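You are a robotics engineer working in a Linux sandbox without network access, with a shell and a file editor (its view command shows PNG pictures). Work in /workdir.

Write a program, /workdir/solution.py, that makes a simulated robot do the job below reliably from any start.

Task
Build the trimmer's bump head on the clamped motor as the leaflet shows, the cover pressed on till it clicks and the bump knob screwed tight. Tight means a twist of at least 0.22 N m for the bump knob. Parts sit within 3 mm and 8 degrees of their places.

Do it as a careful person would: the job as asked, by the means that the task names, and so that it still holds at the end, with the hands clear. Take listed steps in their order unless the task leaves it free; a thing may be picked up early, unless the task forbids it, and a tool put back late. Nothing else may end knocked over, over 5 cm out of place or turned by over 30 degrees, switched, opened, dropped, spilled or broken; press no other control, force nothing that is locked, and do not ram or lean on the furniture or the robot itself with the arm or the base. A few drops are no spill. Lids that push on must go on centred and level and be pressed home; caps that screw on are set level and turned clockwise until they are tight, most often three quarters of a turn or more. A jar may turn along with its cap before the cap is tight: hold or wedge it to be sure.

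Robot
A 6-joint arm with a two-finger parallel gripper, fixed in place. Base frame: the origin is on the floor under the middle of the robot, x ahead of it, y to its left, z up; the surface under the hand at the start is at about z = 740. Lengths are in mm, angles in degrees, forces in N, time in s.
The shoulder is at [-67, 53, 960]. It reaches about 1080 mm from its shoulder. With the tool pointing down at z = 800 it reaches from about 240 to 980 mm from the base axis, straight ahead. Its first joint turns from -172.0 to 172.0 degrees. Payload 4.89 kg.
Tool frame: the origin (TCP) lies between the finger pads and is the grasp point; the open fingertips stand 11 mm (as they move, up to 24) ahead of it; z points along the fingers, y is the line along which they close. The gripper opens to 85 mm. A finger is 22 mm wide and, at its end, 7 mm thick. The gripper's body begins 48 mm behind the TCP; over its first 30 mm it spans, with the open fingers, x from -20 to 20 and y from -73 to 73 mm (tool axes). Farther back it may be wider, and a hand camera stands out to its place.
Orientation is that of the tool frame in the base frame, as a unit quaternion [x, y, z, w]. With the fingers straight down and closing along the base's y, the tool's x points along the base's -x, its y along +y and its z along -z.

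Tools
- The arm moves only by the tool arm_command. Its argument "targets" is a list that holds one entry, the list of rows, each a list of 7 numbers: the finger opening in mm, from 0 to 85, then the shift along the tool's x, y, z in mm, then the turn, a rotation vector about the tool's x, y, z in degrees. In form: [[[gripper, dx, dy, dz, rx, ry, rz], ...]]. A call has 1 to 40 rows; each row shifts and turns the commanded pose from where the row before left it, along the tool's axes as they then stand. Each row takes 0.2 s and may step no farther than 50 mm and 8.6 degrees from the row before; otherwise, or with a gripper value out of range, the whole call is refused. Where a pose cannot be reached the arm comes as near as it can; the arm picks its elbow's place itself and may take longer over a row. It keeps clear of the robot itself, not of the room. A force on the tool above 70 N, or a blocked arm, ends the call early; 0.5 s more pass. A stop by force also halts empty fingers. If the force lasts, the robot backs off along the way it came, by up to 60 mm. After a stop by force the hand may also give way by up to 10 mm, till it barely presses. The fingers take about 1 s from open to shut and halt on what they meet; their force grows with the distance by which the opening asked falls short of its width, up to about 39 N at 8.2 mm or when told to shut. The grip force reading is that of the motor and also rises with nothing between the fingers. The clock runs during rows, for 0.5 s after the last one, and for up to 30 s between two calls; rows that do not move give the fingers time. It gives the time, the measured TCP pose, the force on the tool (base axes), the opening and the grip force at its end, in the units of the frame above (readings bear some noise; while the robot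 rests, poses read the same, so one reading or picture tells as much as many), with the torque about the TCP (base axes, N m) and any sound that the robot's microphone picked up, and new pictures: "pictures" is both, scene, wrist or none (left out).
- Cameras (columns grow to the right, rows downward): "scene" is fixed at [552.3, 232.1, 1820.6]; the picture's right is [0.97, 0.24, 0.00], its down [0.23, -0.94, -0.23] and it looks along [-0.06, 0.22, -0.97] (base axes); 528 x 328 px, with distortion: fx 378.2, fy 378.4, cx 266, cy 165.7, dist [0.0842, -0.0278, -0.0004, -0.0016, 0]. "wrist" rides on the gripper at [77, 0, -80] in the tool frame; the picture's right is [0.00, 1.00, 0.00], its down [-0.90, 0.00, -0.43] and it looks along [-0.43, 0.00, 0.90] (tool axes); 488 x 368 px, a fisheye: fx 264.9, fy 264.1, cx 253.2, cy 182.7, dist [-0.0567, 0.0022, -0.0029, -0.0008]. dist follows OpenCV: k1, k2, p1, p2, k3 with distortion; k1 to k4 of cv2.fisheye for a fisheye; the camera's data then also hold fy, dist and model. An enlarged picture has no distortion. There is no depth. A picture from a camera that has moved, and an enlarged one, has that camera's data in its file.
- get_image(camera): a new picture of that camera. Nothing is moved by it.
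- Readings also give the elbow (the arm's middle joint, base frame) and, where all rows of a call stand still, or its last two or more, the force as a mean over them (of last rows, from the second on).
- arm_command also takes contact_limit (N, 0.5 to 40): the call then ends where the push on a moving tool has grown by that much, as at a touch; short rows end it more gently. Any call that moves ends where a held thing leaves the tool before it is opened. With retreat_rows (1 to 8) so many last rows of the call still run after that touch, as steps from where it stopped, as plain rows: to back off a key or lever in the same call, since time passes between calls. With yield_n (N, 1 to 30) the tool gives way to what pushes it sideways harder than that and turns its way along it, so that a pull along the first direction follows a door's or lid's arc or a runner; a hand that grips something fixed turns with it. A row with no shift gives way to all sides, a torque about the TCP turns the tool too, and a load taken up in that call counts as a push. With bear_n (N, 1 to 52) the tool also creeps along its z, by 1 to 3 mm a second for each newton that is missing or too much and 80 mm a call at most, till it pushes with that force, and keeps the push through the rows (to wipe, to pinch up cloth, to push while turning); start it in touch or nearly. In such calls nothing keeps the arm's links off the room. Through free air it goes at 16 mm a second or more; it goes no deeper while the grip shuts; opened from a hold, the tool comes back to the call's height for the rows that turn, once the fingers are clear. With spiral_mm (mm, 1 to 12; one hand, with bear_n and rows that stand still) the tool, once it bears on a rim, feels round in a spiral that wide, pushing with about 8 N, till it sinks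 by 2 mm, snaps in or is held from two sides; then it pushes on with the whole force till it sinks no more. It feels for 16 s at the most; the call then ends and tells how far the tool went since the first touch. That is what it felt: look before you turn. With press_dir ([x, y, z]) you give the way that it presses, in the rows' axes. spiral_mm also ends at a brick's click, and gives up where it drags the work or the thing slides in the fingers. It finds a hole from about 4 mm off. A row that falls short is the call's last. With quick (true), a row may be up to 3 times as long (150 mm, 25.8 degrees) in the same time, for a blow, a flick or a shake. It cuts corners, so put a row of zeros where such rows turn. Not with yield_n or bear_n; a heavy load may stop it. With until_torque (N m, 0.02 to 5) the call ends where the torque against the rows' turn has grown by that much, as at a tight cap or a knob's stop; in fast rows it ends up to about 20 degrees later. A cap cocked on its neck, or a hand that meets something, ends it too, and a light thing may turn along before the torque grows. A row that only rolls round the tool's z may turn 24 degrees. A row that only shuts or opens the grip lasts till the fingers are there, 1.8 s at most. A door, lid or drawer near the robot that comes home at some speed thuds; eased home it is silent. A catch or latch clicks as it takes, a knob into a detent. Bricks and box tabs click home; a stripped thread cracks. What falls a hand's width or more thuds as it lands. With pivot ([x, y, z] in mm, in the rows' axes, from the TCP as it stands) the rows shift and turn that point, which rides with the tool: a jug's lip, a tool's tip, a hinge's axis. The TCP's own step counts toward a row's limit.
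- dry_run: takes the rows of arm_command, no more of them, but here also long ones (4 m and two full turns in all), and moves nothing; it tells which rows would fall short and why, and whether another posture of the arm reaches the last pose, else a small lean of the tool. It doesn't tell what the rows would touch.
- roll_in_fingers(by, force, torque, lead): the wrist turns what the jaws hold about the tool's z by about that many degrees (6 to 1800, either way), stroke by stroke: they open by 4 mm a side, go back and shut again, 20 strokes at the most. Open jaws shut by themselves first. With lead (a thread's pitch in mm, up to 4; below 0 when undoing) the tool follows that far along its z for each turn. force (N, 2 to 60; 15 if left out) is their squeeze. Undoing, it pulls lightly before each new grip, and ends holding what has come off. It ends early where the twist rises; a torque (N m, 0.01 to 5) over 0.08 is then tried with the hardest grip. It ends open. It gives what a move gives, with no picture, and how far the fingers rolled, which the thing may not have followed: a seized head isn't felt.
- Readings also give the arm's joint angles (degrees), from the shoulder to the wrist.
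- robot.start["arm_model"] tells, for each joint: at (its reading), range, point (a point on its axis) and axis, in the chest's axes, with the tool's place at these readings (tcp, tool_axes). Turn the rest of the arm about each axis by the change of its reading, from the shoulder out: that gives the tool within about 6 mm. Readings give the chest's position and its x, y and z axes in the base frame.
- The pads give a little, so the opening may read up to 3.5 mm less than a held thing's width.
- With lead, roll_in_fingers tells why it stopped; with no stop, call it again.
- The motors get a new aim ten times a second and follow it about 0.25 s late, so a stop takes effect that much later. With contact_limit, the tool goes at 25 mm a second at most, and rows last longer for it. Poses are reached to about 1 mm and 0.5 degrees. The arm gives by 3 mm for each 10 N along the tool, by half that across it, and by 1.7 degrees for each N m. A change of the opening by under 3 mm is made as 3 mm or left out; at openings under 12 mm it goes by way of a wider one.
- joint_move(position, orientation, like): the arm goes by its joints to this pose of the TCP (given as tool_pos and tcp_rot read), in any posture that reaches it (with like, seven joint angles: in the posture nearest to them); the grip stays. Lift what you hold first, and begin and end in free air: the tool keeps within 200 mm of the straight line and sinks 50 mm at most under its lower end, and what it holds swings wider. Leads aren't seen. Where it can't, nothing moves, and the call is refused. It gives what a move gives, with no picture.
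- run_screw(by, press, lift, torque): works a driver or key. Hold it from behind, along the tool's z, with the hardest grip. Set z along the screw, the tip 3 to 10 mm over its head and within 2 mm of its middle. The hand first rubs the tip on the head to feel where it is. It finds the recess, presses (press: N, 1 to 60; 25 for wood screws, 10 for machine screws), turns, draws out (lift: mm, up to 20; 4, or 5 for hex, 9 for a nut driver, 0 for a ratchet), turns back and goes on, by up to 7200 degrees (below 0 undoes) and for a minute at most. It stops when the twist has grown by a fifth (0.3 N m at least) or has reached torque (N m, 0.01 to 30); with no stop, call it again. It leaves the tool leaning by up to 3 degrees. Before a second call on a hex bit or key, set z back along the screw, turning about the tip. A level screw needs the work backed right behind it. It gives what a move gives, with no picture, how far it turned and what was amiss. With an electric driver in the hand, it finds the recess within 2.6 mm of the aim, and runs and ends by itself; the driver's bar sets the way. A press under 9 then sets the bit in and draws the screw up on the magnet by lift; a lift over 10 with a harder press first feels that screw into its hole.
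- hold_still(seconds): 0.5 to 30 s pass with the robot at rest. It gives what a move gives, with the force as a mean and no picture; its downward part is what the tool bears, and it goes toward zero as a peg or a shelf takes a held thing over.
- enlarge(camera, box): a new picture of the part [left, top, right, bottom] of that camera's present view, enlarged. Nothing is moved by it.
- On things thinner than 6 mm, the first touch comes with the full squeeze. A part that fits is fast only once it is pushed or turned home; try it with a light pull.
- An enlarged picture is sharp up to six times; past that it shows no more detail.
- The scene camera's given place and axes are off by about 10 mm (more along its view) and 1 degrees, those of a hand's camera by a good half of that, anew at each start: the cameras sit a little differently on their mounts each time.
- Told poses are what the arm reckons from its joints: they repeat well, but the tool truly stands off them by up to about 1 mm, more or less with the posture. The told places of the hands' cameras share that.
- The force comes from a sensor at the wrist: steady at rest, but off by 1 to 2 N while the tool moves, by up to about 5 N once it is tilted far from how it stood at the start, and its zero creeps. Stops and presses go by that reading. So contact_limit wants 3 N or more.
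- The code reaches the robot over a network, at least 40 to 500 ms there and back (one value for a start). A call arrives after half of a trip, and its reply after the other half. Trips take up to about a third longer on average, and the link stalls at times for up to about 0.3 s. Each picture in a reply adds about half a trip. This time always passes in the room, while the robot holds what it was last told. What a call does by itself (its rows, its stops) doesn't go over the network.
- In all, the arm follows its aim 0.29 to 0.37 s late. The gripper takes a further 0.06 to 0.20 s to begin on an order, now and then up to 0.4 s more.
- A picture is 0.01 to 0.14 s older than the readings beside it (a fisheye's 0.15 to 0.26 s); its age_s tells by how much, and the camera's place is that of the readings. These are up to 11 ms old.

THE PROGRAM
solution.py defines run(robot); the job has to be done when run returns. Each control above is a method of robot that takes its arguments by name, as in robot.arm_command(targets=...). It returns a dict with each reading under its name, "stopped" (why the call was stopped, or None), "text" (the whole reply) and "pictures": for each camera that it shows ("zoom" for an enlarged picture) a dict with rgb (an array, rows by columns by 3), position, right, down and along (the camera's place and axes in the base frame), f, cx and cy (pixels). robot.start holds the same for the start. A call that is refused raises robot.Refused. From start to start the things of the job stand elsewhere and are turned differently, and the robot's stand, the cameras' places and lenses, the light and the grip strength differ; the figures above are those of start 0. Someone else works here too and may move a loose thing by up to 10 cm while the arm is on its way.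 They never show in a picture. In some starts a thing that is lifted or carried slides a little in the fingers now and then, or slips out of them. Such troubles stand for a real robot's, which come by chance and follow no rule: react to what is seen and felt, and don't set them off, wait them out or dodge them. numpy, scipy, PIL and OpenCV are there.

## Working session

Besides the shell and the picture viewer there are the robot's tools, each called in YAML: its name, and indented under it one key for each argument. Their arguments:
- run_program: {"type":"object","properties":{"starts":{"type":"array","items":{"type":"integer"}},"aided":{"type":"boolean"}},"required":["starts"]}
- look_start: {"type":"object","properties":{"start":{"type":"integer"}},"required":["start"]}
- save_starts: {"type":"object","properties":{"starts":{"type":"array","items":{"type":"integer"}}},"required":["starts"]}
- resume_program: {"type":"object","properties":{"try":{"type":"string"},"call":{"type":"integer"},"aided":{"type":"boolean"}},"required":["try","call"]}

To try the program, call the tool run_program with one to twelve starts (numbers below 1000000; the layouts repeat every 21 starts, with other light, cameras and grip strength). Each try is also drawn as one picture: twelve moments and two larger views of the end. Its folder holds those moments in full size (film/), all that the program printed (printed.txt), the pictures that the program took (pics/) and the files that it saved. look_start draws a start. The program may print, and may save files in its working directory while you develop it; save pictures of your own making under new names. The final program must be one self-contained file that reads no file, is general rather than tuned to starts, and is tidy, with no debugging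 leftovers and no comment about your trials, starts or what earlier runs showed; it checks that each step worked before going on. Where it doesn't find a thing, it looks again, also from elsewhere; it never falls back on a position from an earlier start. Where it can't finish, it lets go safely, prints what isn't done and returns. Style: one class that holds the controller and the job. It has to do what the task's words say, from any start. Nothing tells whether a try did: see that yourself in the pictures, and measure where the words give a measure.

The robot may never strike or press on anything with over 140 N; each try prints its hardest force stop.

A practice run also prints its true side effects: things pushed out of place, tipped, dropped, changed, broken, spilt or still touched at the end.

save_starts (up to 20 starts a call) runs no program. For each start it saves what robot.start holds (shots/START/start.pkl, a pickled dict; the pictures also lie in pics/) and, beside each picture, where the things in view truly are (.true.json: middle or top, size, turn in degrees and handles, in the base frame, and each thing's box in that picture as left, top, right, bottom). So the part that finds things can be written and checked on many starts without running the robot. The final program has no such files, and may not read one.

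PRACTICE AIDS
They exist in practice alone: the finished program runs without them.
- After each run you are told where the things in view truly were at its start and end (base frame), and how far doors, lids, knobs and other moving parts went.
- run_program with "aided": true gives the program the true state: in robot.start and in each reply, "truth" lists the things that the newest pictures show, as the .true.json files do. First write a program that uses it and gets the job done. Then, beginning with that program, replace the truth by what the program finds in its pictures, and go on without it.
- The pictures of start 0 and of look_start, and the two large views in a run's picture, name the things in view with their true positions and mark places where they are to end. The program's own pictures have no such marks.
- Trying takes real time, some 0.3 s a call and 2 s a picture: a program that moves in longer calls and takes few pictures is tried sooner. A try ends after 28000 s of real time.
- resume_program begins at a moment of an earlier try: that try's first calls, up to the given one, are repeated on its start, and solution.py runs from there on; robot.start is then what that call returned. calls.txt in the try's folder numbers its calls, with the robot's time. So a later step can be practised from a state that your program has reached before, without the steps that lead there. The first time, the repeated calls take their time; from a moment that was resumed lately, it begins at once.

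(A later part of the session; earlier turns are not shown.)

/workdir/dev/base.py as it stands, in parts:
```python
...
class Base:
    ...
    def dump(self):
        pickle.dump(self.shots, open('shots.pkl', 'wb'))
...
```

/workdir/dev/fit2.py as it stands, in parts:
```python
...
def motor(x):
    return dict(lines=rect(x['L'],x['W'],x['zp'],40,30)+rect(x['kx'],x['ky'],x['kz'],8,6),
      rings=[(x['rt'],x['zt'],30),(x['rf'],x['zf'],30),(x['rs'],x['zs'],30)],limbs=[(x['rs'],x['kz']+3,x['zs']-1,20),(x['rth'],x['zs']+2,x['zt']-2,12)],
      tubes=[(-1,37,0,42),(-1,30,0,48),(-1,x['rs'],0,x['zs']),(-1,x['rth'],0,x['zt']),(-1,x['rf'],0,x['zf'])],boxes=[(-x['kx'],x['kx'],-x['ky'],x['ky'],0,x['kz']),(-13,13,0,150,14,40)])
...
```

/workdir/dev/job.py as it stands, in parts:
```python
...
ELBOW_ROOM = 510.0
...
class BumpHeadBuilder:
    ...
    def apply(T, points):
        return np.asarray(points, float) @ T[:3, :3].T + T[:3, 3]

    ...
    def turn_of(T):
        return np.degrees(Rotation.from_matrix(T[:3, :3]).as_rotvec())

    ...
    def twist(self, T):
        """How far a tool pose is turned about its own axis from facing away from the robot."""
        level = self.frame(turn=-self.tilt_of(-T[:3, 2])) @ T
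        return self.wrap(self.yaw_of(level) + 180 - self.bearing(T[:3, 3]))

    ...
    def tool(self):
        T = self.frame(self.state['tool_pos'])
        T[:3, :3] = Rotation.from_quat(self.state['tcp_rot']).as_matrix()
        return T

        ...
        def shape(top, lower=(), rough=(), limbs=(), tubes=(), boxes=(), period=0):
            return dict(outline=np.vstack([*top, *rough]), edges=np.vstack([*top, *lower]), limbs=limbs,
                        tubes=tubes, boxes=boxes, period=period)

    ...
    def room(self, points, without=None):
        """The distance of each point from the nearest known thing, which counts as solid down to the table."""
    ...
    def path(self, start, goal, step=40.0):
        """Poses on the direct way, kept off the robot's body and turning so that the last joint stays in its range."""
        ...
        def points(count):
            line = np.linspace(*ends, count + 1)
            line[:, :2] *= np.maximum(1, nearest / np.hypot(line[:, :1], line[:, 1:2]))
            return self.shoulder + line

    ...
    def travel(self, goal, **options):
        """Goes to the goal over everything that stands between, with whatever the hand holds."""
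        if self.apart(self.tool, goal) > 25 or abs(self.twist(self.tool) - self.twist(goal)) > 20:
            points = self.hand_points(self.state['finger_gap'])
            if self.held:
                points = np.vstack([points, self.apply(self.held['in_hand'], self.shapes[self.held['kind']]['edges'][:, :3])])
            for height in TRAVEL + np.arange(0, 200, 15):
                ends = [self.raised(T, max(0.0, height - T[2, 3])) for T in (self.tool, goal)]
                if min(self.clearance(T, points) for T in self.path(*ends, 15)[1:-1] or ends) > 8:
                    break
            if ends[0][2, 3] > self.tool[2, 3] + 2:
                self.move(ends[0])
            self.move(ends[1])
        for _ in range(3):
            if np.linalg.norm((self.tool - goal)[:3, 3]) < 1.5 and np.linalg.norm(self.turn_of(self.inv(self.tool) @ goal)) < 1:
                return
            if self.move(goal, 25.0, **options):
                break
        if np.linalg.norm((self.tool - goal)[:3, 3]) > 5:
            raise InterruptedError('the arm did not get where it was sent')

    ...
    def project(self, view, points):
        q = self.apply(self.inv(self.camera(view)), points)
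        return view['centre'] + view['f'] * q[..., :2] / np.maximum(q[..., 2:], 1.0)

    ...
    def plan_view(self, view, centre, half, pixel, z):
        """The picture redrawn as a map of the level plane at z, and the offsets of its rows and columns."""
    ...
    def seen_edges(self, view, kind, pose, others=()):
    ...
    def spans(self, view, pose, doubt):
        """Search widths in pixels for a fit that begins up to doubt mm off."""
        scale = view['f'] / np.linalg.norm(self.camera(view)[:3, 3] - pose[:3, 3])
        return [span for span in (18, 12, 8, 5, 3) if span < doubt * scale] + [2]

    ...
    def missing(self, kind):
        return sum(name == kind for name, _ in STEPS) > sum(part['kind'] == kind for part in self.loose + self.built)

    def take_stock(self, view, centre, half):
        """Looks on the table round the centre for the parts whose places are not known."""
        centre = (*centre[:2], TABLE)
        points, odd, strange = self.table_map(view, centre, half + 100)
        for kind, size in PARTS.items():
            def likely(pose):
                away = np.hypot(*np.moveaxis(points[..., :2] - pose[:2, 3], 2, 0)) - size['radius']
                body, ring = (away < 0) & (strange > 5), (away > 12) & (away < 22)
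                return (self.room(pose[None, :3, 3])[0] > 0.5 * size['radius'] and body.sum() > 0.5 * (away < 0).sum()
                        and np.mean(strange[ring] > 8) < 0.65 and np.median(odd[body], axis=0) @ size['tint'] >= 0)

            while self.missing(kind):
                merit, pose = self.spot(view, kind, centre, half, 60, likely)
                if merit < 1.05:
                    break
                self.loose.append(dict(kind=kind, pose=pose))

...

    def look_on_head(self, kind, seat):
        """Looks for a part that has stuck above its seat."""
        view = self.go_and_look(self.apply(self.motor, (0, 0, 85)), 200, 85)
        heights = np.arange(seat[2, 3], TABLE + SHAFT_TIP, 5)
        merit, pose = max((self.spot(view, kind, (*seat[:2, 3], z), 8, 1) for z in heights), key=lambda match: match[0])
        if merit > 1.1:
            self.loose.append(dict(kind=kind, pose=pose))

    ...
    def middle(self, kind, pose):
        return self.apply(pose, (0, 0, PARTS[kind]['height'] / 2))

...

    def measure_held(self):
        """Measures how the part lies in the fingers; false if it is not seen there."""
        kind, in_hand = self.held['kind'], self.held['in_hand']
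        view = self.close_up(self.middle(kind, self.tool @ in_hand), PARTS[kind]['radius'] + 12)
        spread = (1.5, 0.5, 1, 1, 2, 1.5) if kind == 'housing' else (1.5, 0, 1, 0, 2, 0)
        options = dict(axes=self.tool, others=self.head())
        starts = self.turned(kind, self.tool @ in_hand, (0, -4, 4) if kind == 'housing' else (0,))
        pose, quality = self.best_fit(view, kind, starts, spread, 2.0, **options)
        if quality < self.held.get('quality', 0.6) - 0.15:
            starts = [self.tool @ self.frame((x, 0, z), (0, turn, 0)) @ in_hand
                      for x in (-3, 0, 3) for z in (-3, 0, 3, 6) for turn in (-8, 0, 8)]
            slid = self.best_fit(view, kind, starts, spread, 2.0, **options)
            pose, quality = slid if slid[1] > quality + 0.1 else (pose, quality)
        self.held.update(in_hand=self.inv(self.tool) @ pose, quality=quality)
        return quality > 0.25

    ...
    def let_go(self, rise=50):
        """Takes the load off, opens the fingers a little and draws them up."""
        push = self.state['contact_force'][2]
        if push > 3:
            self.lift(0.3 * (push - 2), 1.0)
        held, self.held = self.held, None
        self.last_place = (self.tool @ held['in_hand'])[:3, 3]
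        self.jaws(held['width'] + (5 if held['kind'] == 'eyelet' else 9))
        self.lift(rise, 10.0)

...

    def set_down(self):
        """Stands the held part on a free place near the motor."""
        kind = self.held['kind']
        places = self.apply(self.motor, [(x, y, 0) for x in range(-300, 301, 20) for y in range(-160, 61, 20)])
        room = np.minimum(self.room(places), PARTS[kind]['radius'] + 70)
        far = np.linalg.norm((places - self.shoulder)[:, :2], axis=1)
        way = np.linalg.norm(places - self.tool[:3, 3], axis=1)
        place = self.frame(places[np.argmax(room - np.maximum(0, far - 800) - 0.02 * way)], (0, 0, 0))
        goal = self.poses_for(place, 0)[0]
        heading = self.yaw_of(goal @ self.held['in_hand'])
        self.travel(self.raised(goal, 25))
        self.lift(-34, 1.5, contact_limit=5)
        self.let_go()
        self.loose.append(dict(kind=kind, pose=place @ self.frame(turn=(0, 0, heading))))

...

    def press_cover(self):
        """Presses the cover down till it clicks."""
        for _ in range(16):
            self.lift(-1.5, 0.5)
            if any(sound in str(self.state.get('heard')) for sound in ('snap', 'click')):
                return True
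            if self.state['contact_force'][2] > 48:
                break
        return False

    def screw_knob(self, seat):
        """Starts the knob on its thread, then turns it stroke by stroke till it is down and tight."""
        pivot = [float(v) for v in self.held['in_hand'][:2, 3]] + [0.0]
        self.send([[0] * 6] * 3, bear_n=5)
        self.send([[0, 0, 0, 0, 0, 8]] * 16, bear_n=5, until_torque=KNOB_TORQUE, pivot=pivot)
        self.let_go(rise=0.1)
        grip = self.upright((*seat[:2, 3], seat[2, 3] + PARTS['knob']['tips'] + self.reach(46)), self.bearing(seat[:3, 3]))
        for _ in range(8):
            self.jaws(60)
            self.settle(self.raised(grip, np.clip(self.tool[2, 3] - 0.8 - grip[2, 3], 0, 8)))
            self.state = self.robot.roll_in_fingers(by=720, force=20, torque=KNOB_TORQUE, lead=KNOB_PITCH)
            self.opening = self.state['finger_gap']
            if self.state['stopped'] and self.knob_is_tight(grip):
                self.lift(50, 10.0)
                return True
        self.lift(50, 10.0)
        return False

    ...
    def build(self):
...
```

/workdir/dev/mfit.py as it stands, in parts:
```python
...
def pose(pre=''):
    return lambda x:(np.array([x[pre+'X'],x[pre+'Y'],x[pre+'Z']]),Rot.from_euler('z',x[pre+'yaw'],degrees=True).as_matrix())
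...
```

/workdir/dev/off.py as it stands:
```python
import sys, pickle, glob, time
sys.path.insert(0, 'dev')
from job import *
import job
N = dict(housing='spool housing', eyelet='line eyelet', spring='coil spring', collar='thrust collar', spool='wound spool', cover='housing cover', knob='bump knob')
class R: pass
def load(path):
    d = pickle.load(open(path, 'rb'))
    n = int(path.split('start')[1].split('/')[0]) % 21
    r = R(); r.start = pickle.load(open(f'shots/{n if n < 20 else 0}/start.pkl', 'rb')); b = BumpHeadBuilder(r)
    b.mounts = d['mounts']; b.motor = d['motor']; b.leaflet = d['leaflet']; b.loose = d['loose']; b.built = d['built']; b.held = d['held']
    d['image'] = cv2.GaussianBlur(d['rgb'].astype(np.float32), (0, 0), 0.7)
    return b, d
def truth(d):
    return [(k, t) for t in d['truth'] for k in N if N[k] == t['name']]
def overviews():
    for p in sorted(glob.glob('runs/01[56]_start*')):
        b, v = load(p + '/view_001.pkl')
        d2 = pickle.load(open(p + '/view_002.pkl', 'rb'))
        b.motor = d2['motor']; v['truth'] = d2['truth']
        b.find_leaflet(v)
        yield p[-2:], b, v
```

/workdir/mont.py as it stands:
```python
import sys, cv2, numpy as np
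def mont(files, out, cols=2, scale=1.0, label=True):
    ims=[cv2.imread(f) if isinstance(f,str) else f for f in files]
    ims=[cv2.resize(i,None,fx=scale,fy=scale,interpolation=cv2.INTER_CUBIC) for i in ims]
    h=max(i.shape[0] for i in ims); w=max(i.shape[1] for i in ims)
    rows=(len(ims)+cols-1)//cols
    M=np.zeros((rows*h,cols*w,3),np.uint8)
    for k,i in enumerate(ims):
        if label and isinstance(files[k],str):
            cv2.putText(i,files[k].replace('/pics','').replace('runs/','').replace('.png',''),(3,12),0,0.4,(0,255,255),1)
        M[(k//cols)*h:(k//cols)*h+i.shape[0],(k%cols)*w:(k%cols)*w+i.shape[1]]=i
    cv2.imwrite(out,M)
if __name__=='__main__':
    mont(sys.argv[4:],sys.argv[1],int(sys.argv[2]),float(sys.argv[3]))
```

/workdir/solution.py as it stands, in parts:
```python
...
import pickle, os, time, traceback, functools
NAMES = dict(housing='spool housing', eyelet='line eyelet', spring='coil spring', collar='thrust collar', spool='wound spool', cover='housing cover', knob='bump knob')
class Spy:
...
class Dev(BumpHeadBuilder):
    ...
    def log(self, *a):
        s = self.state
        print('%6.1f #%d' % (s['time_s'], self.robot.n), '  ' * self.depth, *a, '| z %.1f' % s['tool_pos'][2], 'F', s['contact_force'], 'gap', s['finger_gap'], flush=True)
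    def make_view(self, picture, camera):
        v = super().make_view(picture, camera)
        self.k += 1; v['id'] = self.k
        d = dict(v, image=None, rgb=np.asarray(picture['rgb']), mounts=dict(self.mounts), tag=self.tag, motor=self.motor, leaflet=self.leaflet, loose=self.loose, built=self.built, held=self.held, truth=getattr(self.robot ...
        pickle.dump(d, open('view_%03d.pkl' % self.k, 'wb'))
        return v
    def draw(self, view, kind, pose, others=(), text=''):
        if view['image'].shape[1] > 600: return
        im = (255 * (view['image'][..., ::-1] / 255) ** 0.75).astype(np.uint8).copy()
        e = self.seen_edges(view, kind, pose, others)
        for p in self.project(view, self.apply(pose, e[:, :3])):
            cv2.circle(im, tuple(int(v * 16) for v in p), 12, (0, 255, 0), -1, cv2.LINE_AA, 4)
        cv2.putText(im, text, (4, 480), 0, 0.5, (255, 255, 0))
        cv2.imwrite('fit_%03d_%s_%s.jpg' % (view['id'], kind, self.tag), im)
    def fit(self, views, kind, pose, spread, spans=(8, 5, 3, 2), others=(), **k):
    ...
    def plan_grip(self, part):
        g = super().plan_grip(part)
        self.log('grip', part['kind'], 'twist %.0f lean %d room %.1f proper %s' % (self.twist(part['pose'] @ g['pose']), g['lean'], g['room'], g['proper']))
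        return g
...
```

View /workdir/v/plans.png

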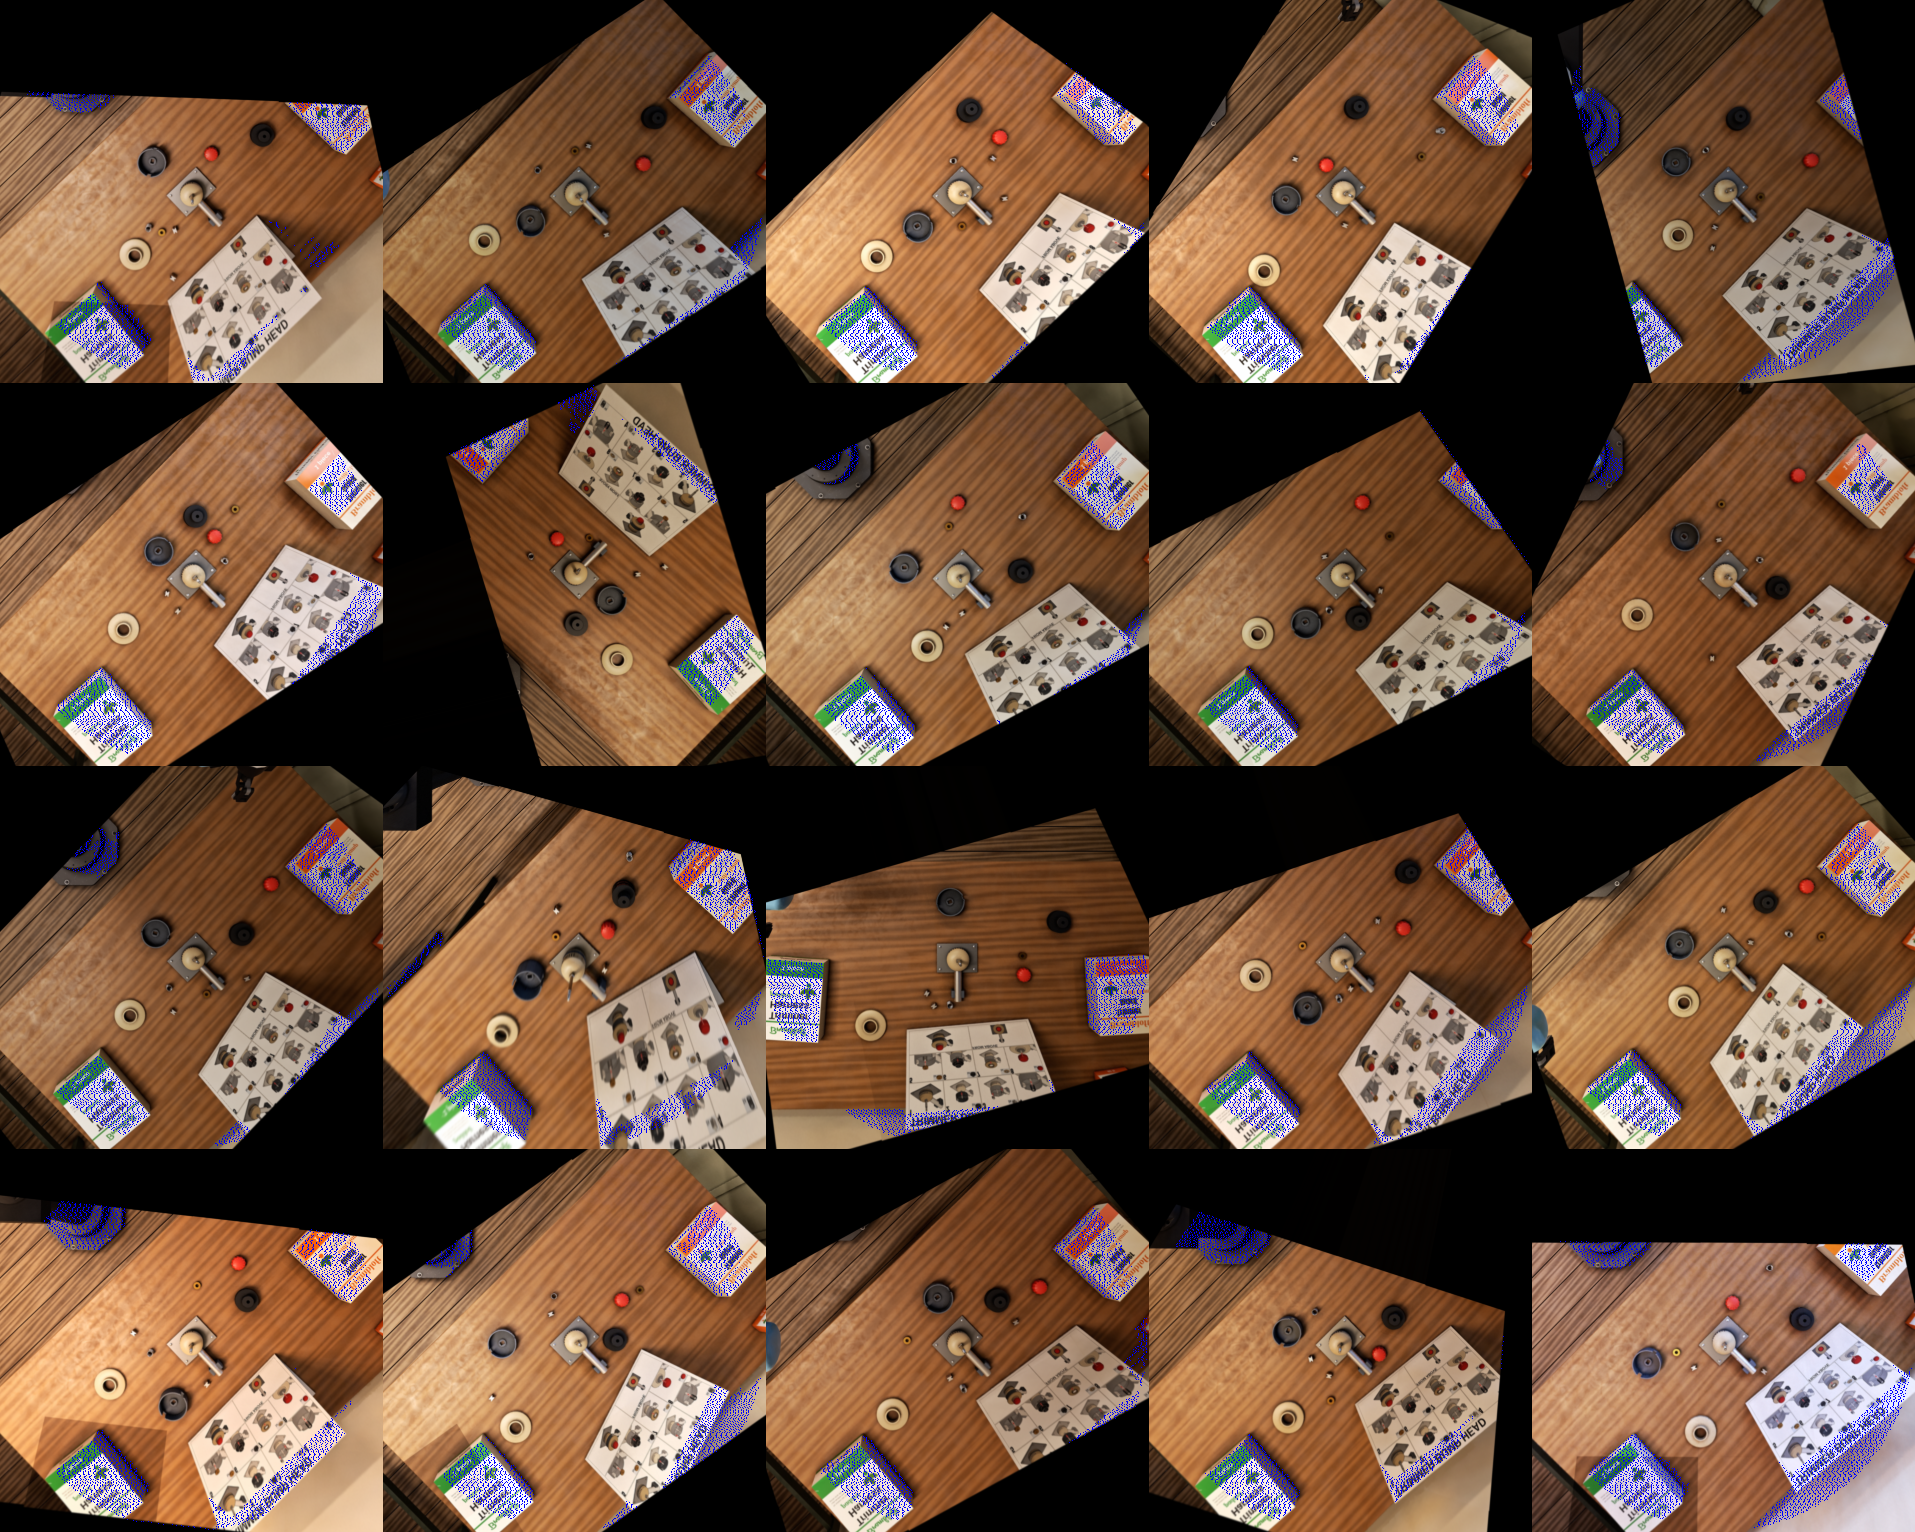

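```bash
cd /workdir; cat > dev/t10.py <<'EOF'
from off import *
sys.path.insert(0,'.')
from mont import mont
ims=[]
for n,b,v in overviews():
    if n not in ('42','45','47','49','52','56','57','51'): continue
    b.take_stock(v,b.motor[:3,3],500)
    b.missing=lambda kind:kind in('eyelet','spring')
    orig=b.spot
    def spot(*a):
        m,P=orig(*a)
        if P is not None:
            im,_=b.plan_view(v,P[:3,3],60,0.5,755); im=im[...,::-1].astype(np.uint8).copy()
            cv2.circle(im,(120,120),20,(0,255,0)); cv2.putText(im,'%s %s %.2f r%.0f'%(n,a[1],m,b.room(P[None,:3,3])[0]),(3,14),0,0.5,(0,255,255),1); ims.append(im)
        return 0,None
    b.spot=spot; b.take_stock(v,b.motor[:3,3],500)
mont(ims,'v/a.png',5)
EOF
python3 dev/t10.py
```

```text
(no output)
```

View /workdir/v/a.png

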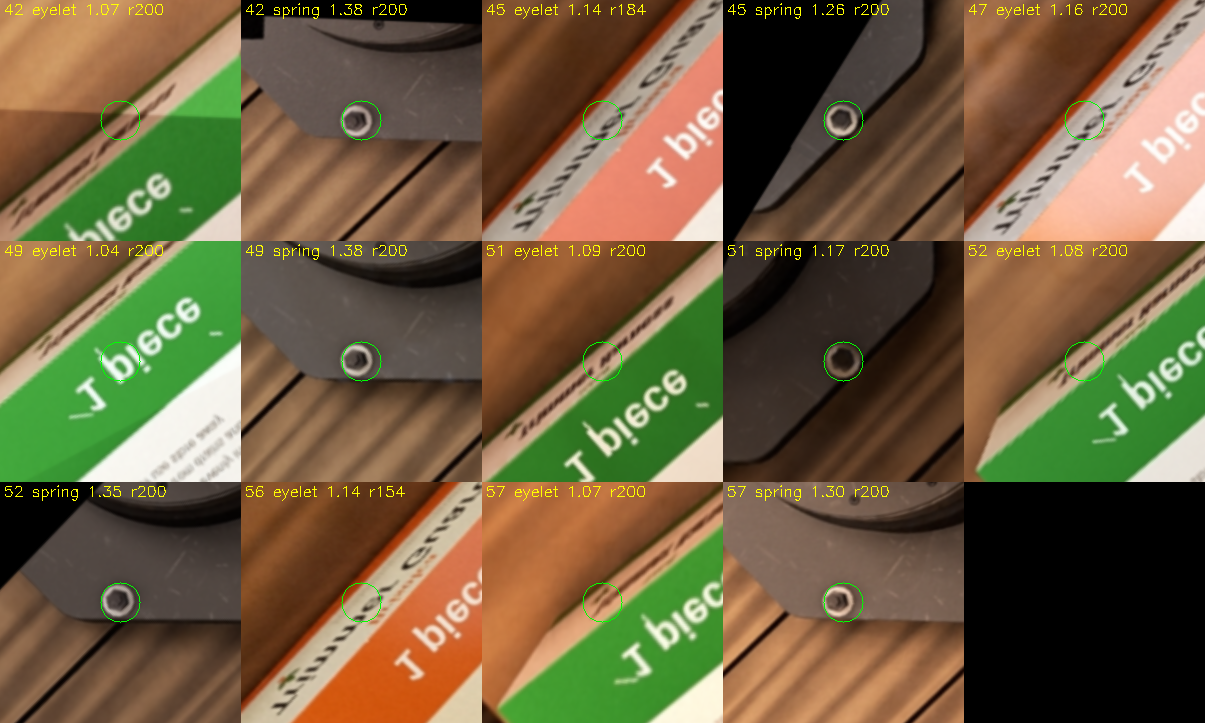

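```bash
cd /workdir; python3 - <<'EOF'
s = open('dev/job.py').read()
a = s.index("                body, ring = (away < 0)"); b = s.index("            while self.missing(kind):")
s = s[:a] + '''                body, ring = (away < 0) & (strange > 5), (away > 10) & (away < 22)
                if self.room(pose[None, :3, 3])[0] < 0.5 * size['radius'] or body.sum() <= 0.5 * (away < 0).sum():
                    return False
                around = strange[ring][self.room(points[ring]) > 6]
                return np.sum((around > 0) & (around < 7)) > 0.6 * len(around) and np.median(odd[body], axis=0) @ size['tint'] >= 0

''' + s[b:]
open('dev/job.py', 'w').write(s)
EOF
cat > dev/dbg3.py <<'EOF'

import pickle, os, time, traceback
NAMES = dict(housing='spool housing', eyelet='line eyelet', spring='coil spring', collar='thrust collar', spool='wound spool', cover='housing cover', knob='bump knob')
LOG = []
def say(*a):
    with open('log.txt', 'a') as f: print(*a, file=f)
class Spy:
    def __init__(s, robot, n=0): s.r = robot; s.n = n; s.start = robot.start; s.Refused = robot.Refused; s.last_truth = None
    def __getattr__(s, name):
        f = getattr(s.r, name)
        def g(**k):
            s.n += 1
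            out = f(**k)
            if out.get('truth') is not None: s.last_truth = out['truth']
            if 'tool_pos' in out and (out['stopped'] or out.get('heard') or name == 'roll_in_fingers' or 'short' in out['text']):
                extra = [l for l in out['text'].split('\n') if not l.startswith(('time', 'tool', 'tcp', 'contact', 'torque', 'finger', 'joint', 'elbow', 'chest', 'truth', 'mean'))]
                say('      #%d' % s.n, [e[:150].split(';')[0].replace('the force on the tool changed by as much as was asked', 'touch') for e in extra], out['tool_pos'], 'F', out['contact_force'], 'gap', out['finger_gap'])
            return out
        return g
def fmt(T):
    return '[%.1f %.1f %.1f | %.1f %.1f %.1f]' % (*T[:3, 3], *BumpHeadBuilder.turn_of(T))
class Dev(BumpHeadBuilder):
    k = 0; tag = ''; depth = 0
    def log(self, *a):
        s = self.state
        say('%6.1f #%d' % (s['time_s'], self.robot.n), '  ' * self.depth, *a, '| z %.1f' % s['tool_pos'][2], 'gap', s['finger_gap'])
    def true(self, kind, near):
        T = [t for t in self.robot.last_truth or [] if t['name'] == NAMES.get(kind)]
        if not T: return ''
        t = min(T, key=lambda t: np.linalg.norm(np.array(t['centre']) - near))
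        return 'true-est %s tilt %s yaw %s' % (np.round(np.array(t['centre']) - near, 1).tolist(), t['tilt'], t['yaw'])
    def make_view(self, picture, camera):
        v = super().make_view(picture, camera)
        self.k += 1; v['id'] = self.k
        d = dict(v, image=None, rgb=np.asarray(picture['rgb']), mounts=dict(self.mounts), tag=self.tag, motor=self.motor, leaflet=self.leaflet, clutter=None if self.clutter is None else self.clutter.data[::3], loose=self.loose, built=self.built, held=self.held, last_place=self.last_place, opening=self.opening, truth=self.robot.last_truth, call=self.robot.n, shoulder=self.shoulder, lens=self.lens)
        pickle.dump(d, open('view_%03d.pkl' % self.k, 'wb'))
        return v
    def draw(self, view, kind, pose, others=(), text=''):
        if view['image'].shape[1] > 600: return
        im = (255 * (view['image'][..., ::-1] / 255) ** 0.75).astype(np.uint8).copy()
        if pose is not None:
            e = self.seen_edges(view, kind, pose, others)
            for p in self.project(view, self.apply(pose, e[:, :3])):
                cv2.circle(im, tuple(int(v * 16) for v in p), 12, (0, 255, 0), -1, cv2.LINE_AA, 4)
        cv2.putText(im, text, (4, 480), 0, 0.5, (255, 255, 0))
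        cv2.imwrite('fit_%03d_%s_%s.jpg' % (view['id'], kind, self.tag), im)
    def refine_motor(self, views, spans):
        q = super().refine_motor(views, spans)
        if spans[0] == 5: self.log('motor q %.2f' % q, len(views), 'mount', fmt(self.mounts['wrist']), 'at', fmt(self.motor))
        return q
    def best_fit(self, view, kind, starts, *a, **k):
        P, q = super().best_fit(view, kind, starts, *a, **k)
        if self.tag != 'spot':
            self.draw(view, kind, P, k.get('others', ()), 'q %.2f' % q)
            ax = k.get('axes', starts[0]); S = self.tool @ self.held['in_hand'] if self.held else starts[0]
            self.log(self.tag, kind, 'v%d' % view['id'], 'q %.2f' % q, 'n', len(starts), 'moved', fmt(self.inv(ax) @ P @ self.inv(S) @ ax), self.true(kind, self.middle(kind, P)))
        return P, q
    def spot(self, view, kind, centre, *a, **k):
        tag, self.tag = self.tag, 'spot'
        m, P = super().spot(view, kind, centre, *a, **k)
        self.tag = tag
        self.draw(view, kind, P, (), 'm %.2f' % m)
        self.log('spot', tag, kind, 'v%d' % view['id'], 'm %.2f' % m, *(() if P is None else (fmt(P), 'off %.1f' % np.hypot(*(P[:2, 3] - centre[:2])), self.true(kind, self.middle(kind, P)))))
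        return m, P
    def plan_grip(self, part):
        g = super().plan_grip(part)
        if g['lean'] or g['room'] < 10 or not g['proper']:
            self.log('grip', part['kind'], 'twist %.0f lean %d room %.1f proper %s' % (self.twist(part['pose'] @ g['pose']), g['lean'], g['room'], g['proper']))
        return g
    def lower(self, seat, *a):
        r = super().lower(seat, *a)
        self.log('lowered', self.held['kind'], r, fmt(self.inv(seat) @ self.tool @ self.held['in_hand']))
        return r
    def twist_felt(self):
        r = super().twist_felt(); LOG.append(r); return r
    def knob_is_tight(self, g):
        del LOG[:]; r = super().knob_is_tight(g); self.log('tight', r, LOG); return r
    def find_leaflet(self, view):
        super().find_leaflet(view); self.log('leaflet', None if self.leaflet is None else fmt(self.inv(self.motor) @ self.leaflet))
def traced(name):
    def g(self, *a, **k):
        tag, self.tag = self.tag, name
        self.depth += 1
        try:
            r = getattr(super(Traced, self), name)(*a, **k)
        finally:
            self.depth -= 1; self.tag = tag
        if name not in ('sight', 'measure_held', 'hover', 'inspect', 'pick', 'take_stock') or r is False or (r is None and name != 'take_stock'):
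            self.log(name, *[x for x in a if isinstance(x, str)], '->', r if r is None or isinstance(r, (bool, np.bool_)) else 'ok')
        return r
    return g
class Traced(Dev): pass
for _n in ('take_stock', 'survey', 'scan', 'look_on_head', 'sight', 'measure_held', 'pick', 'set_down', 'hover', 'press_cover', 'screw_knob', 'inspect', 'install'):
    if hasattr(Dev, _n): setattr(Traced, _n, traced(_n))
def run(robot):
    b = Traced(Spy(robot))
    try:
        b.build()
        print('built', len(b.built))
    except Exception:
        print(traceback.format_exc())
EOF
python3 dev/t9.py | cut -c1-140; cat dev/job.py dev/dbg3.py > solution.py
```

```text
42 8 cov1 hou10 spo15 kno12 eye5 eye5 col4 spr4 14s false 0.00 0.00 0.65 0.00 0.00 0.00 0.00
43 8 cov1 hou3 spo6 kno4 eye5 eye4 col4 spr5 14s false 0.00 0.00 0.00 0.00 0.00 0.00 0.00
44 8 cov1 hou5 spo10 kno10 eye9 eye8 col7 spr7 14s false 0.00 0.00 0.00 0.00 0.00 0.00 0.00
45 8 cov1 hou3 spo5 kno4 eye4 eye3 col5 spr5 14s false 0.00 0.00 0.00 0.00 0.00 0.00 0.00
46 8 cov1 hou5 spo10 kno12 eye3 eye3 col7 spr7 13s false 0.00 0.00 0.00 0.00 0.00 0.00 0.00
47 8 cov0 hou2 spo2 kno2 eye2 eye1 col3 spr2 13s false 0.00 0.00 0.00 0.00 0.00 0.00 0.00
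48 8 cov1 hou3 spo2 kno6 eye4 eye6 col6 spr4 12s false 0.00 0.00 0.00 0.00 0.00 0.00 0.00
49 8 cov2 hou5 spo7 kno8 eye3 eye3 col7 spr11 13s false 0.00 0.00 0.00 0.00 0.00 0.00 1.38
50 8 cov1 hou4 spo8 kno12 eye6 eye11 col14 spr6 13s false 0.00 0.00 0.00 0.00 0.00 0.00 0.00
51 8 cov1 hou3 spo5 kno6 eye2 eye3 col5 spr3 13s false 0.00 0.00 0.00 0.00 0.00 0.00 0.00
52 8 cov1 hou5 spo8 kno10 eye7 eye2 col4 spr3 13s false 0.00 0.00 0.00 0.00 0.00 0.00 1.35
53 8 cov2 hou3 spo6 kno6 eye6 eye4 col5 spr7 13s false 0.00 0.00 0.00 0.00 0.69 0.00 0.00
54 8 cov0 hou7 spo16 kno10 eye4 eye4 col11 spr5 12s false 0.00 0.00 0.00 0.00 0.00 0.00 0.00
55 8 cov0 hou2 spo5 kno4 eye3 eye3 col2 spr3 13s false 0.00 0.00 0.00 0.00 0.00 0.00 0.00
56 8 cov1 hou5 spo7 kno8 eye5 eye6 col6 spr6 13s false 0.00 0.00 0.00 0.00 0.00 0.00 0.00
57 8 cov1 hou6 spo16 kno16 eye5 eye10 col13 spr6 12s false 0.00 0.00 0.00 0.00 0.00 0.00 0.00
58 8 cov1 hou2 spo1 kno3 eye0 eye0 col5 spr1 12s false 0.00 0.00 0.00 0.00 0.00 0.00 0.00
59 8 cov2 hou13 spo15 kno16 eye13 eye8 col9 spr8 12s false 0.00 0.00 0.00 0.00 0.00 0.00 0.00
60 8 cov1 hou4 spo1 kno2 eye2 eye2 col1 spr3 12s false 0.00 0.00 0.00 0.00 0.00 0.00 0.00
61 8 cov1 hou4 spo2 kno4 eye2 eye3 col3 spr4 12s false 0.00 0.00 0.00 0.00 0.00 0.00 0.00
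```

```bash
cd /workdir; python3 - <<'EOF'
s = open('dev/job.py').read()
a = """                around = strange[ring]"""
s = s.replace(a, """                if np.hypot(*(pose[:3, 3] - self.shoulder)[:2]) < ELBOW_ROOM - 70:
                    return False
""" + a)
open('dev/job.py', 'w').write(s)
EOF
cat dev/job.py dev/dbg3.py > solution.py
```

```text
(no output)
```

run_program:
  starts: [42,43,44,45,46,47,48,49,50,51]
  aided: true

```text
start 42: the program ran to its end; ended at 1770 s after 1314 calls; force stops 0; side effects: none; picture: runs/017_start42/film.png
truly, at the start (base frame, mm): spool housing middle [518.0, 340.0, 758.0], turned 101.0 degrees; line eyelet middle [601.0, 570.0, 748.0], turned -22.0 degrees; line eyelet middle [600.0, 731.0, 748.0], turned -60.0 degrees; coil spring middle [512.0, 564.0, 751.0], turned -55.0 degrees; thrust collar middle [557.0, 581.0, 744.0], turned 113.0 degrees; wound spool middle [889.0, 241.0, 763.0], turned 128.0 degrees; housing cover middle [468.0, 658.0, 749.0], turned -74.0 degrees; bump knob middle [718.0, 309.0, 753.0], turned 120.0 degrees
truly, at the end (base frame, mm): spool housing middle [655.0, 442.0, 808.0], turned 134.0 degrees; line eyelet middle [676.0, 431.0, 803.0], turned -15.0 degrees; line eyelet middle [623.0, 474.0, 810.0], turned -44.0 degrees; coil spring middle [654.0, 441.0, 810.0], turned -67.0 degrees; thrust collar middle [654.0, 442.0, 825.0], turned 94.0 degrees; wound spool middle [544.0, 342.0, 769.0], turned -149.0 degrees; housing cover middle [468.0, 658.0, 749.0], turned -74.0 degrees; bump knob middle [718.0, 309.0, 753.0], turned 120.0 degrees
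Trouble with the eyelet: the part slipped out of the fingers.
Trouble with the spool: the part slipped out of the fingers.
Stopped: the spool was not found. Not done: spool, cover, knob
built 5

start 43: the program ran to its end; ended at 1050 s after 562 calls; force stops 0; side effects: none; picture: runs/017_start43/film.png
truly, at the start (base frame, mm): spool housing middle [466.0, 641.0, 758.0], turned -51.0 degrees; line eyelet middle [722.0, 692.0, 748.0], turned 74.0 degrees; line eyelet middle [664.0, 392.0, 748.0], turned -75.0 degrees; coil spring middle [493.0, 472.0, 751.0], turned 148.0 degrees; thrust collar middle [619.0, 409.0, 744.0], turned 145.0 degrees; wound spool middle [884.0, 299.0, 763.0], turned -168.0 degrees; housing cover middle [310.0, 710.0, 749.0], turned 60.0 degrees; bump knob middle [848.0, 455.0, 753.0], turned -41.0 degrees
truly, at the end (base frame, mm): spool housing middle [618.0, 548.0, 808.0], turned -45.0 degrees; housing cover middle [618.0, 548.0, 830.0], turned 37.0 degrees; bump knob middle [619.0, 548.0, 853.0], turned -23.0 degrees; leaflet middle [866.0, 803.0, 873.0], turned -35.0 degrees
Trouble with the spool: the part slipped out of the fingers.
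Trouble with the spool: the part slipped out of the fingers.
Trouble with the knob: the part slipped out of the fingers.
built 8

start 44: the program ran to its end; ended at 4318 s after 2480 calls; force stops 0; side effects: none; picture: runs/017_start44/film.png
truly, at the start (base frame, mm): spool housing middle [553.0, 590.0, 758.0], turned -31.0 degrees; line eyelet middle [804.0, 367.0, 748.0], turned 127.0 degrees; line eyelet middle [842.0, 499.0, 748.0], turned -98.0 degrees; coil spring middle [673.0, 375.0, 751.0], turned -128.0 degrees; thrust collar middle [702.0, 592.0, 744.0], turned -145.0 degrees; wound spool middle [725.0, 209.0, 763.0], turned -133.0 degrees; housing cover middle [420.0, 692.0, 749.0], turned 156.0 degrees; bump knob middle [827.0, 297.0, 753.0], turned 97.0 degrees
truly, at the end (base frame, mm): housing cover middle [689.0, 478.0, 830.0], turned 130.0 degrees; bump knob middle [689.0, 477.0, 853.0], turned 109.0 degrees; leaflet middle [968.0, 705.0, 873.0], turned -50.0 degrees
built 8

start 45: the program ran to its end; ended at 3513 s after 2651 calls; force stops 0; side effects: none; picture: runs/017_start45/film.png
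truly, at the start (base frame, mm): spool housing middle [466.0, 467.0, 758.0], turned -151.0 degrees; line eyelet middle [498.0, 332.0, 748.0], turned -72.0 degrees; line eyelet middle [663.0, 553.0, 748.0], turned -68.0 degrees; coil spring middle [989.0, 238.0, 751.0], turned 27.0 degrees; thrust collar middle [926.0, 325.0, 744.0], turned -25.0 degrees; wound spool middle [705.0, 160.0, 763.0], turned -155.0 degrees; housing cover middle [394.0, 704.0, 749.0], turned -139.0 degrees; bump knob middle [603.0, 352.0, 753.0], turned -127.0 degrees
truly, at the end (base frame, mm): spool housing middle [654.0, 442.0, 808.0], turned 137.0 degrees; line eyelet middle [688.0, 412.0, 810.0], turned -43.0 degrees; line eyelet middle [634.0, 471.0, 803.0], turned -43.0 degrees; coil spring middle [655.0, 441.0, 810.0], turned 52.0 degrees; thrust collar middle [654.0, 441.0, 825.0], turned -3.0 degrees; wound spool middle [783.0, 315.0, 763.0], turned -145.0 degrees; housing cover middle [394.0, 704.0, 749.0], turned -139.0 degrees; bump knob middle [603.0, 352.0, 753.0], turned -127.0 degrees; trimmer guard box middle [1124.0, 134.0, 777.0], turned -48.0 degrees
Stopped: the spool could not be fitted. Not done: spool, cover, knob
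built 5

start 46: the program ran to its end; ended at 4319 s after 3541 calls; force stops 0; side effects: none; picture: runs/017_start46/film.png
truly, at the start (base frame, mm): spool housing middle [486.0, 277.0, 758.0], turned -27.0 degrees; line eyelet middle [617.0, 568.0, 748.0], turned -163.0 degrees; line eyelet middle [623.0, 496.0, 748.0], turned -63.0 degrees; coil spring middle [588.0, 234.0, 751.0], turned 166.0 degrees; thrust collar middle [781.0, 390.0, 744.0], turned 54.0 degrees; wound spool middle [696.0, 124.0, 763.0], turned -168.0 degrees; housing cover middle [498.0, 525.0, 749.0], turned 154.0 degrees; bump knob middle [951.0, 262.0, 753.0], turned 78.0 degrees
truly, at the end (base frame, mm): spool housing middle [654.0, 371.0, 808.0], turned -45.0 degrees; wound spool middle [654.0, 371.0, 818.0], turned -143.0 degrees; housing cover middle [654.0, 371.0, 830.0], turned 138.0 degrees; bump knob middle [540.0, 256.0, 753.0], turned 90.0 degrees
Stopped: the knob could not be fitted. Not done: knob
built 7

start 47: the program ran to its end; ended at 1146 s after 727 calls; force stops 0; side effects: none; picture: runs/017_start47/film.png
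truly, at the start (base frame, mm): spool housing middle [504.0, 465.0, 758.0], turned -52.0 degrees; line eyelet middle [569.0, 669.0, 748.0], turned -138.0 degrees; line eyelet middle [533.0, 609.0, 748.0], turned 12.0 degrees; coil spring middle [728.0, 500.0, 751.0], turned 163.0 degrees; thrust collar middle [765.0, 327.0, 744.0], turned -111.0 degrees; wound spool middle [629.0, 350.0, 763.0], turned 71.0 degrees; housing cover middle [385.0, 730.0, 749.0], turned -54.0 degrees; bump knob middle [694.0, 418.0, 753.0], turned 148.0 degrees
truly, at the end (base frame, mm): housing cover middle [619.0, 548.0, 830.0], turned -77.0 degrees; bump knob middle [619.0, 548.0, 853.0], turned 131.0 degrees; leaflet middle [893.0, 675.0, 873.0], turned -54.0 degrees
built 8

start 48: the program ran to its end; ended at 4232 s after 3715 calls; force stops 0; side effects: none; picture: runs/017_start48/film.png
truly, at the start (base frame, mm): spool housing middle [560.0, -421.0, 758.0], turned -22.0 degrees; line eyelet middle [745.0, -533.0, 748.0], turned -46.0 degrees; line eyelet middle [653.0, -509.0, 748.0], turned 88.0 degrees; coil spring middle [294.0, -574.0, 751.0], turned -28.0 degrees; thrust collar middle [493.0, -636.0, 744.0], turned -56.0 degrees; wound spool middle [444.0, -342.0, 763.0], turned 15.0 degrees; housing cover middle [582.0, -223.0, 749.0], turned 136.0 degrees; bump knob middle [383.0, -633.0, 753.0], turned 150.0 degrees
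truly, at the end (base frame, mm): housing cover middle [442.0, -512.0, 830.0], turned 97.0 degrees; bump knob middle [442.0, -513.0, 853.0], turned 146.0 degrees; leaflet middle [609.0, -786.0, 873.0], turned -137.0 degrees
built 8

start 49: the program ran to its end; ended at 1402 s after 869 calls; force stops 0; side effects: none; picture: runs/017_start49/film.png
truly, at the start (base frame, mm): spool housing middle [475.0, 490.0, 758.0], turned -4.0 degrees; line eyelet middle [615.0, 685.0, 748.0], turned 127.0 degrees; line eyelet middle [668.0, 640.0, 748.0], turned 60.0 degrees; coil spring middle [865.0, 318.0, 751.0], turned -55.0 degrees; thrust collar middle [623.0, 352.0, 744.0], turned -178.0 degrees; wound spool middle [859.0, 498.0, 763.0], turned -41.0 degrees; housing cover middle [552.0, 752.0, 749.0], turned 147.0 degrees; bump knob middle [652.0, 273.0, 753.0], turned 45.0 degrees
truly, at the end (base frame, mm): wound spool middle [735.0, 689.0, 763.0], turned 69.0 degrees; housing cover middle [655.0, 513.0, 830.0], turned 132.0 degrees; bump knob middle [654.0, 513.0, 853.0], turned 71.0 degrees; leaflet middle [906.0, 737.0, 873.0], turned -35.0 degrees
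Trouble with the spool: the part slipped out of the fingers.
built 8

start 50: the program ran to its end; ended at 2384 s after 2039 calls; force stops 0; side effects: none; picture: runs/017_start50/film.png
truly, at the start (base frame, mm): spool housing middle [572.0, 637.0, 758.0], turned -32.0 degrees; line eyelet middle [633.0, 419.0, 748.0], turned 76.0 degrees; line eyelet middle [817.0, 530.0, 748.0], turned -169.0 degrees; coil spring middle [650.0, 596.0, 751.0], turned -43.0 degrees; thrust collar middle [846.0, 350.0, 744.0], turned -23.0 degrees; wound spool middle [744.0, 621.0, 763.0], turned -160.0 degrees; housing cover middle [415.0, 678.0, 749.0], turned -143.0 degrees; bump knob middle [755.0, 240.0, 753.0], turned 149.0 degrees
truly, at the end (base frame, mm): spool housing middle [690.0, 477.0, 808.0], turned -45.0 degrees; line eyelet middle [658.0, 510.0, 810.0], turned 135.0 degrees; line eyelet middle [721.0, 445.0, 810.0], turned 135.0 degrees; coil spring middle [689.0, 475.0, 810.0], turned -54.0 degrees; thrust collar middle [583.0, 372.0, 744.0], turned 43.0 degrees; wound spool middle [744.0, 621.0, 763.0], turned -160.0 degrees; housing cover middle [415.0, 678.0, 749.0], turned -143.0 degrees; bump knob middle [755.0, 240.0, 753.0], turned 149.0 degrees
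Trouble with the eyelet: the part slipped out of the fingers.
Trouble with the eyelet: the part slipped out of the fingers.
Trouble with the collar: the part slipped out of the fingers.
Trouble with the collar: the part slipped out of the fingers.
Stopped: the collar could not be fitted. Not done: collar, spool, cover, knob
Traceback (most recent call last):
  File "solution.py", line 959, in build
    self.install(kind, self.seat_of(kind, place))
    ~~~~~~~~~~~~^^^^^^^^^^^^^^^^^^^^^^^^^^^^^^^^^
  File "solution.py", line 1053, in g
    r = getattr(super(Traced, self), name)(*a, **k)
  File "solution.py", line 947, in install
    raise RuntimeError(f'the {kind} could not be fitted')
RuntimeError: the collar could not be fitted

During handling of the above exception, another exception occurred:

Traceback (most recent call last):
  File "solution.py", line 1066, in run
    b.build()
    ~~~~~~~^^
  File "solution.py", line 963, in build
    self.set_down()
    ~~~~~~~~~~~~~^^
  File "solution.py", line 1053, in g
    r = getattr(super(Traced, self), name)(*a, **k)
  File "solution.py", line 825, in set_down
    self.lift(-34, 1.5, contact_limit=5)
    ~~~~~~~~~^^^^^^^^^^^^^^^^^^^^^^^^^^^
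  File "solution.py", line 263, in lift
    return self.move(self.raised(self.tool, height), step, **options)
           ~~~~~~~~~^^^^^^^^^^^^^^^^^^^^^^^^^^^^^^^^^^^^^^^^^^^^^^^^^
  File "solution.py", line 260, in move
    return self.send([[*s[:3, 3], *self.turn_of(s)] for s in steps], **options)
           ~~~~~~~~~^^^^^^^^^^^^^^^^^^^^^^^^^^^^^^^^^^^^^^^^^^^^^^^^^^^^^^^^^^^
  File "solution.py", line 234, in send
    raise InterruptedError('the part slipped out of the fingers')
InterruptedError: the part slipped out of the fingers

start 51: the program ran to its end; ended at 1720 s after 1280 calls; force stops 0; side effects: none; picture: runs/017_start51/film.png
truly, at the start (base frame, mm): spool housing middle [450.0, 383.0, 758.0], turned -139.0 degrees; line eyelet middle [540.0, 792.0, 748.0], turned -177.0 degrees; line eyelet middle [565.0, 395.0, 748.0], turned 76.0 degrees; coil spring middle [703.0, 463.0, 751.0], turned 92.0 degrees; thrust collar middle [577.0, 275.0, 744.0], turned -175.0 degrees; wound spool middle [763.0, 557.0, 763.0], turned 58.0 degrees; housing cover middle [290.0, 646.0, 749.0], turned 81.0 degrees; bump knob middle [835.0, 180.0, 753.0], turned 135.0 degrees
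truly, at the end (base frame, mm): housing cover middle [584.0, 513.0, 830.0], turned 55.0 degrees; bump knob middle [583.0, 513.0, 853.0], turned 141.0 degrees; leaflet middle [845.0, 760.0, 873.0], turned -41.0 degrees
built 8
```

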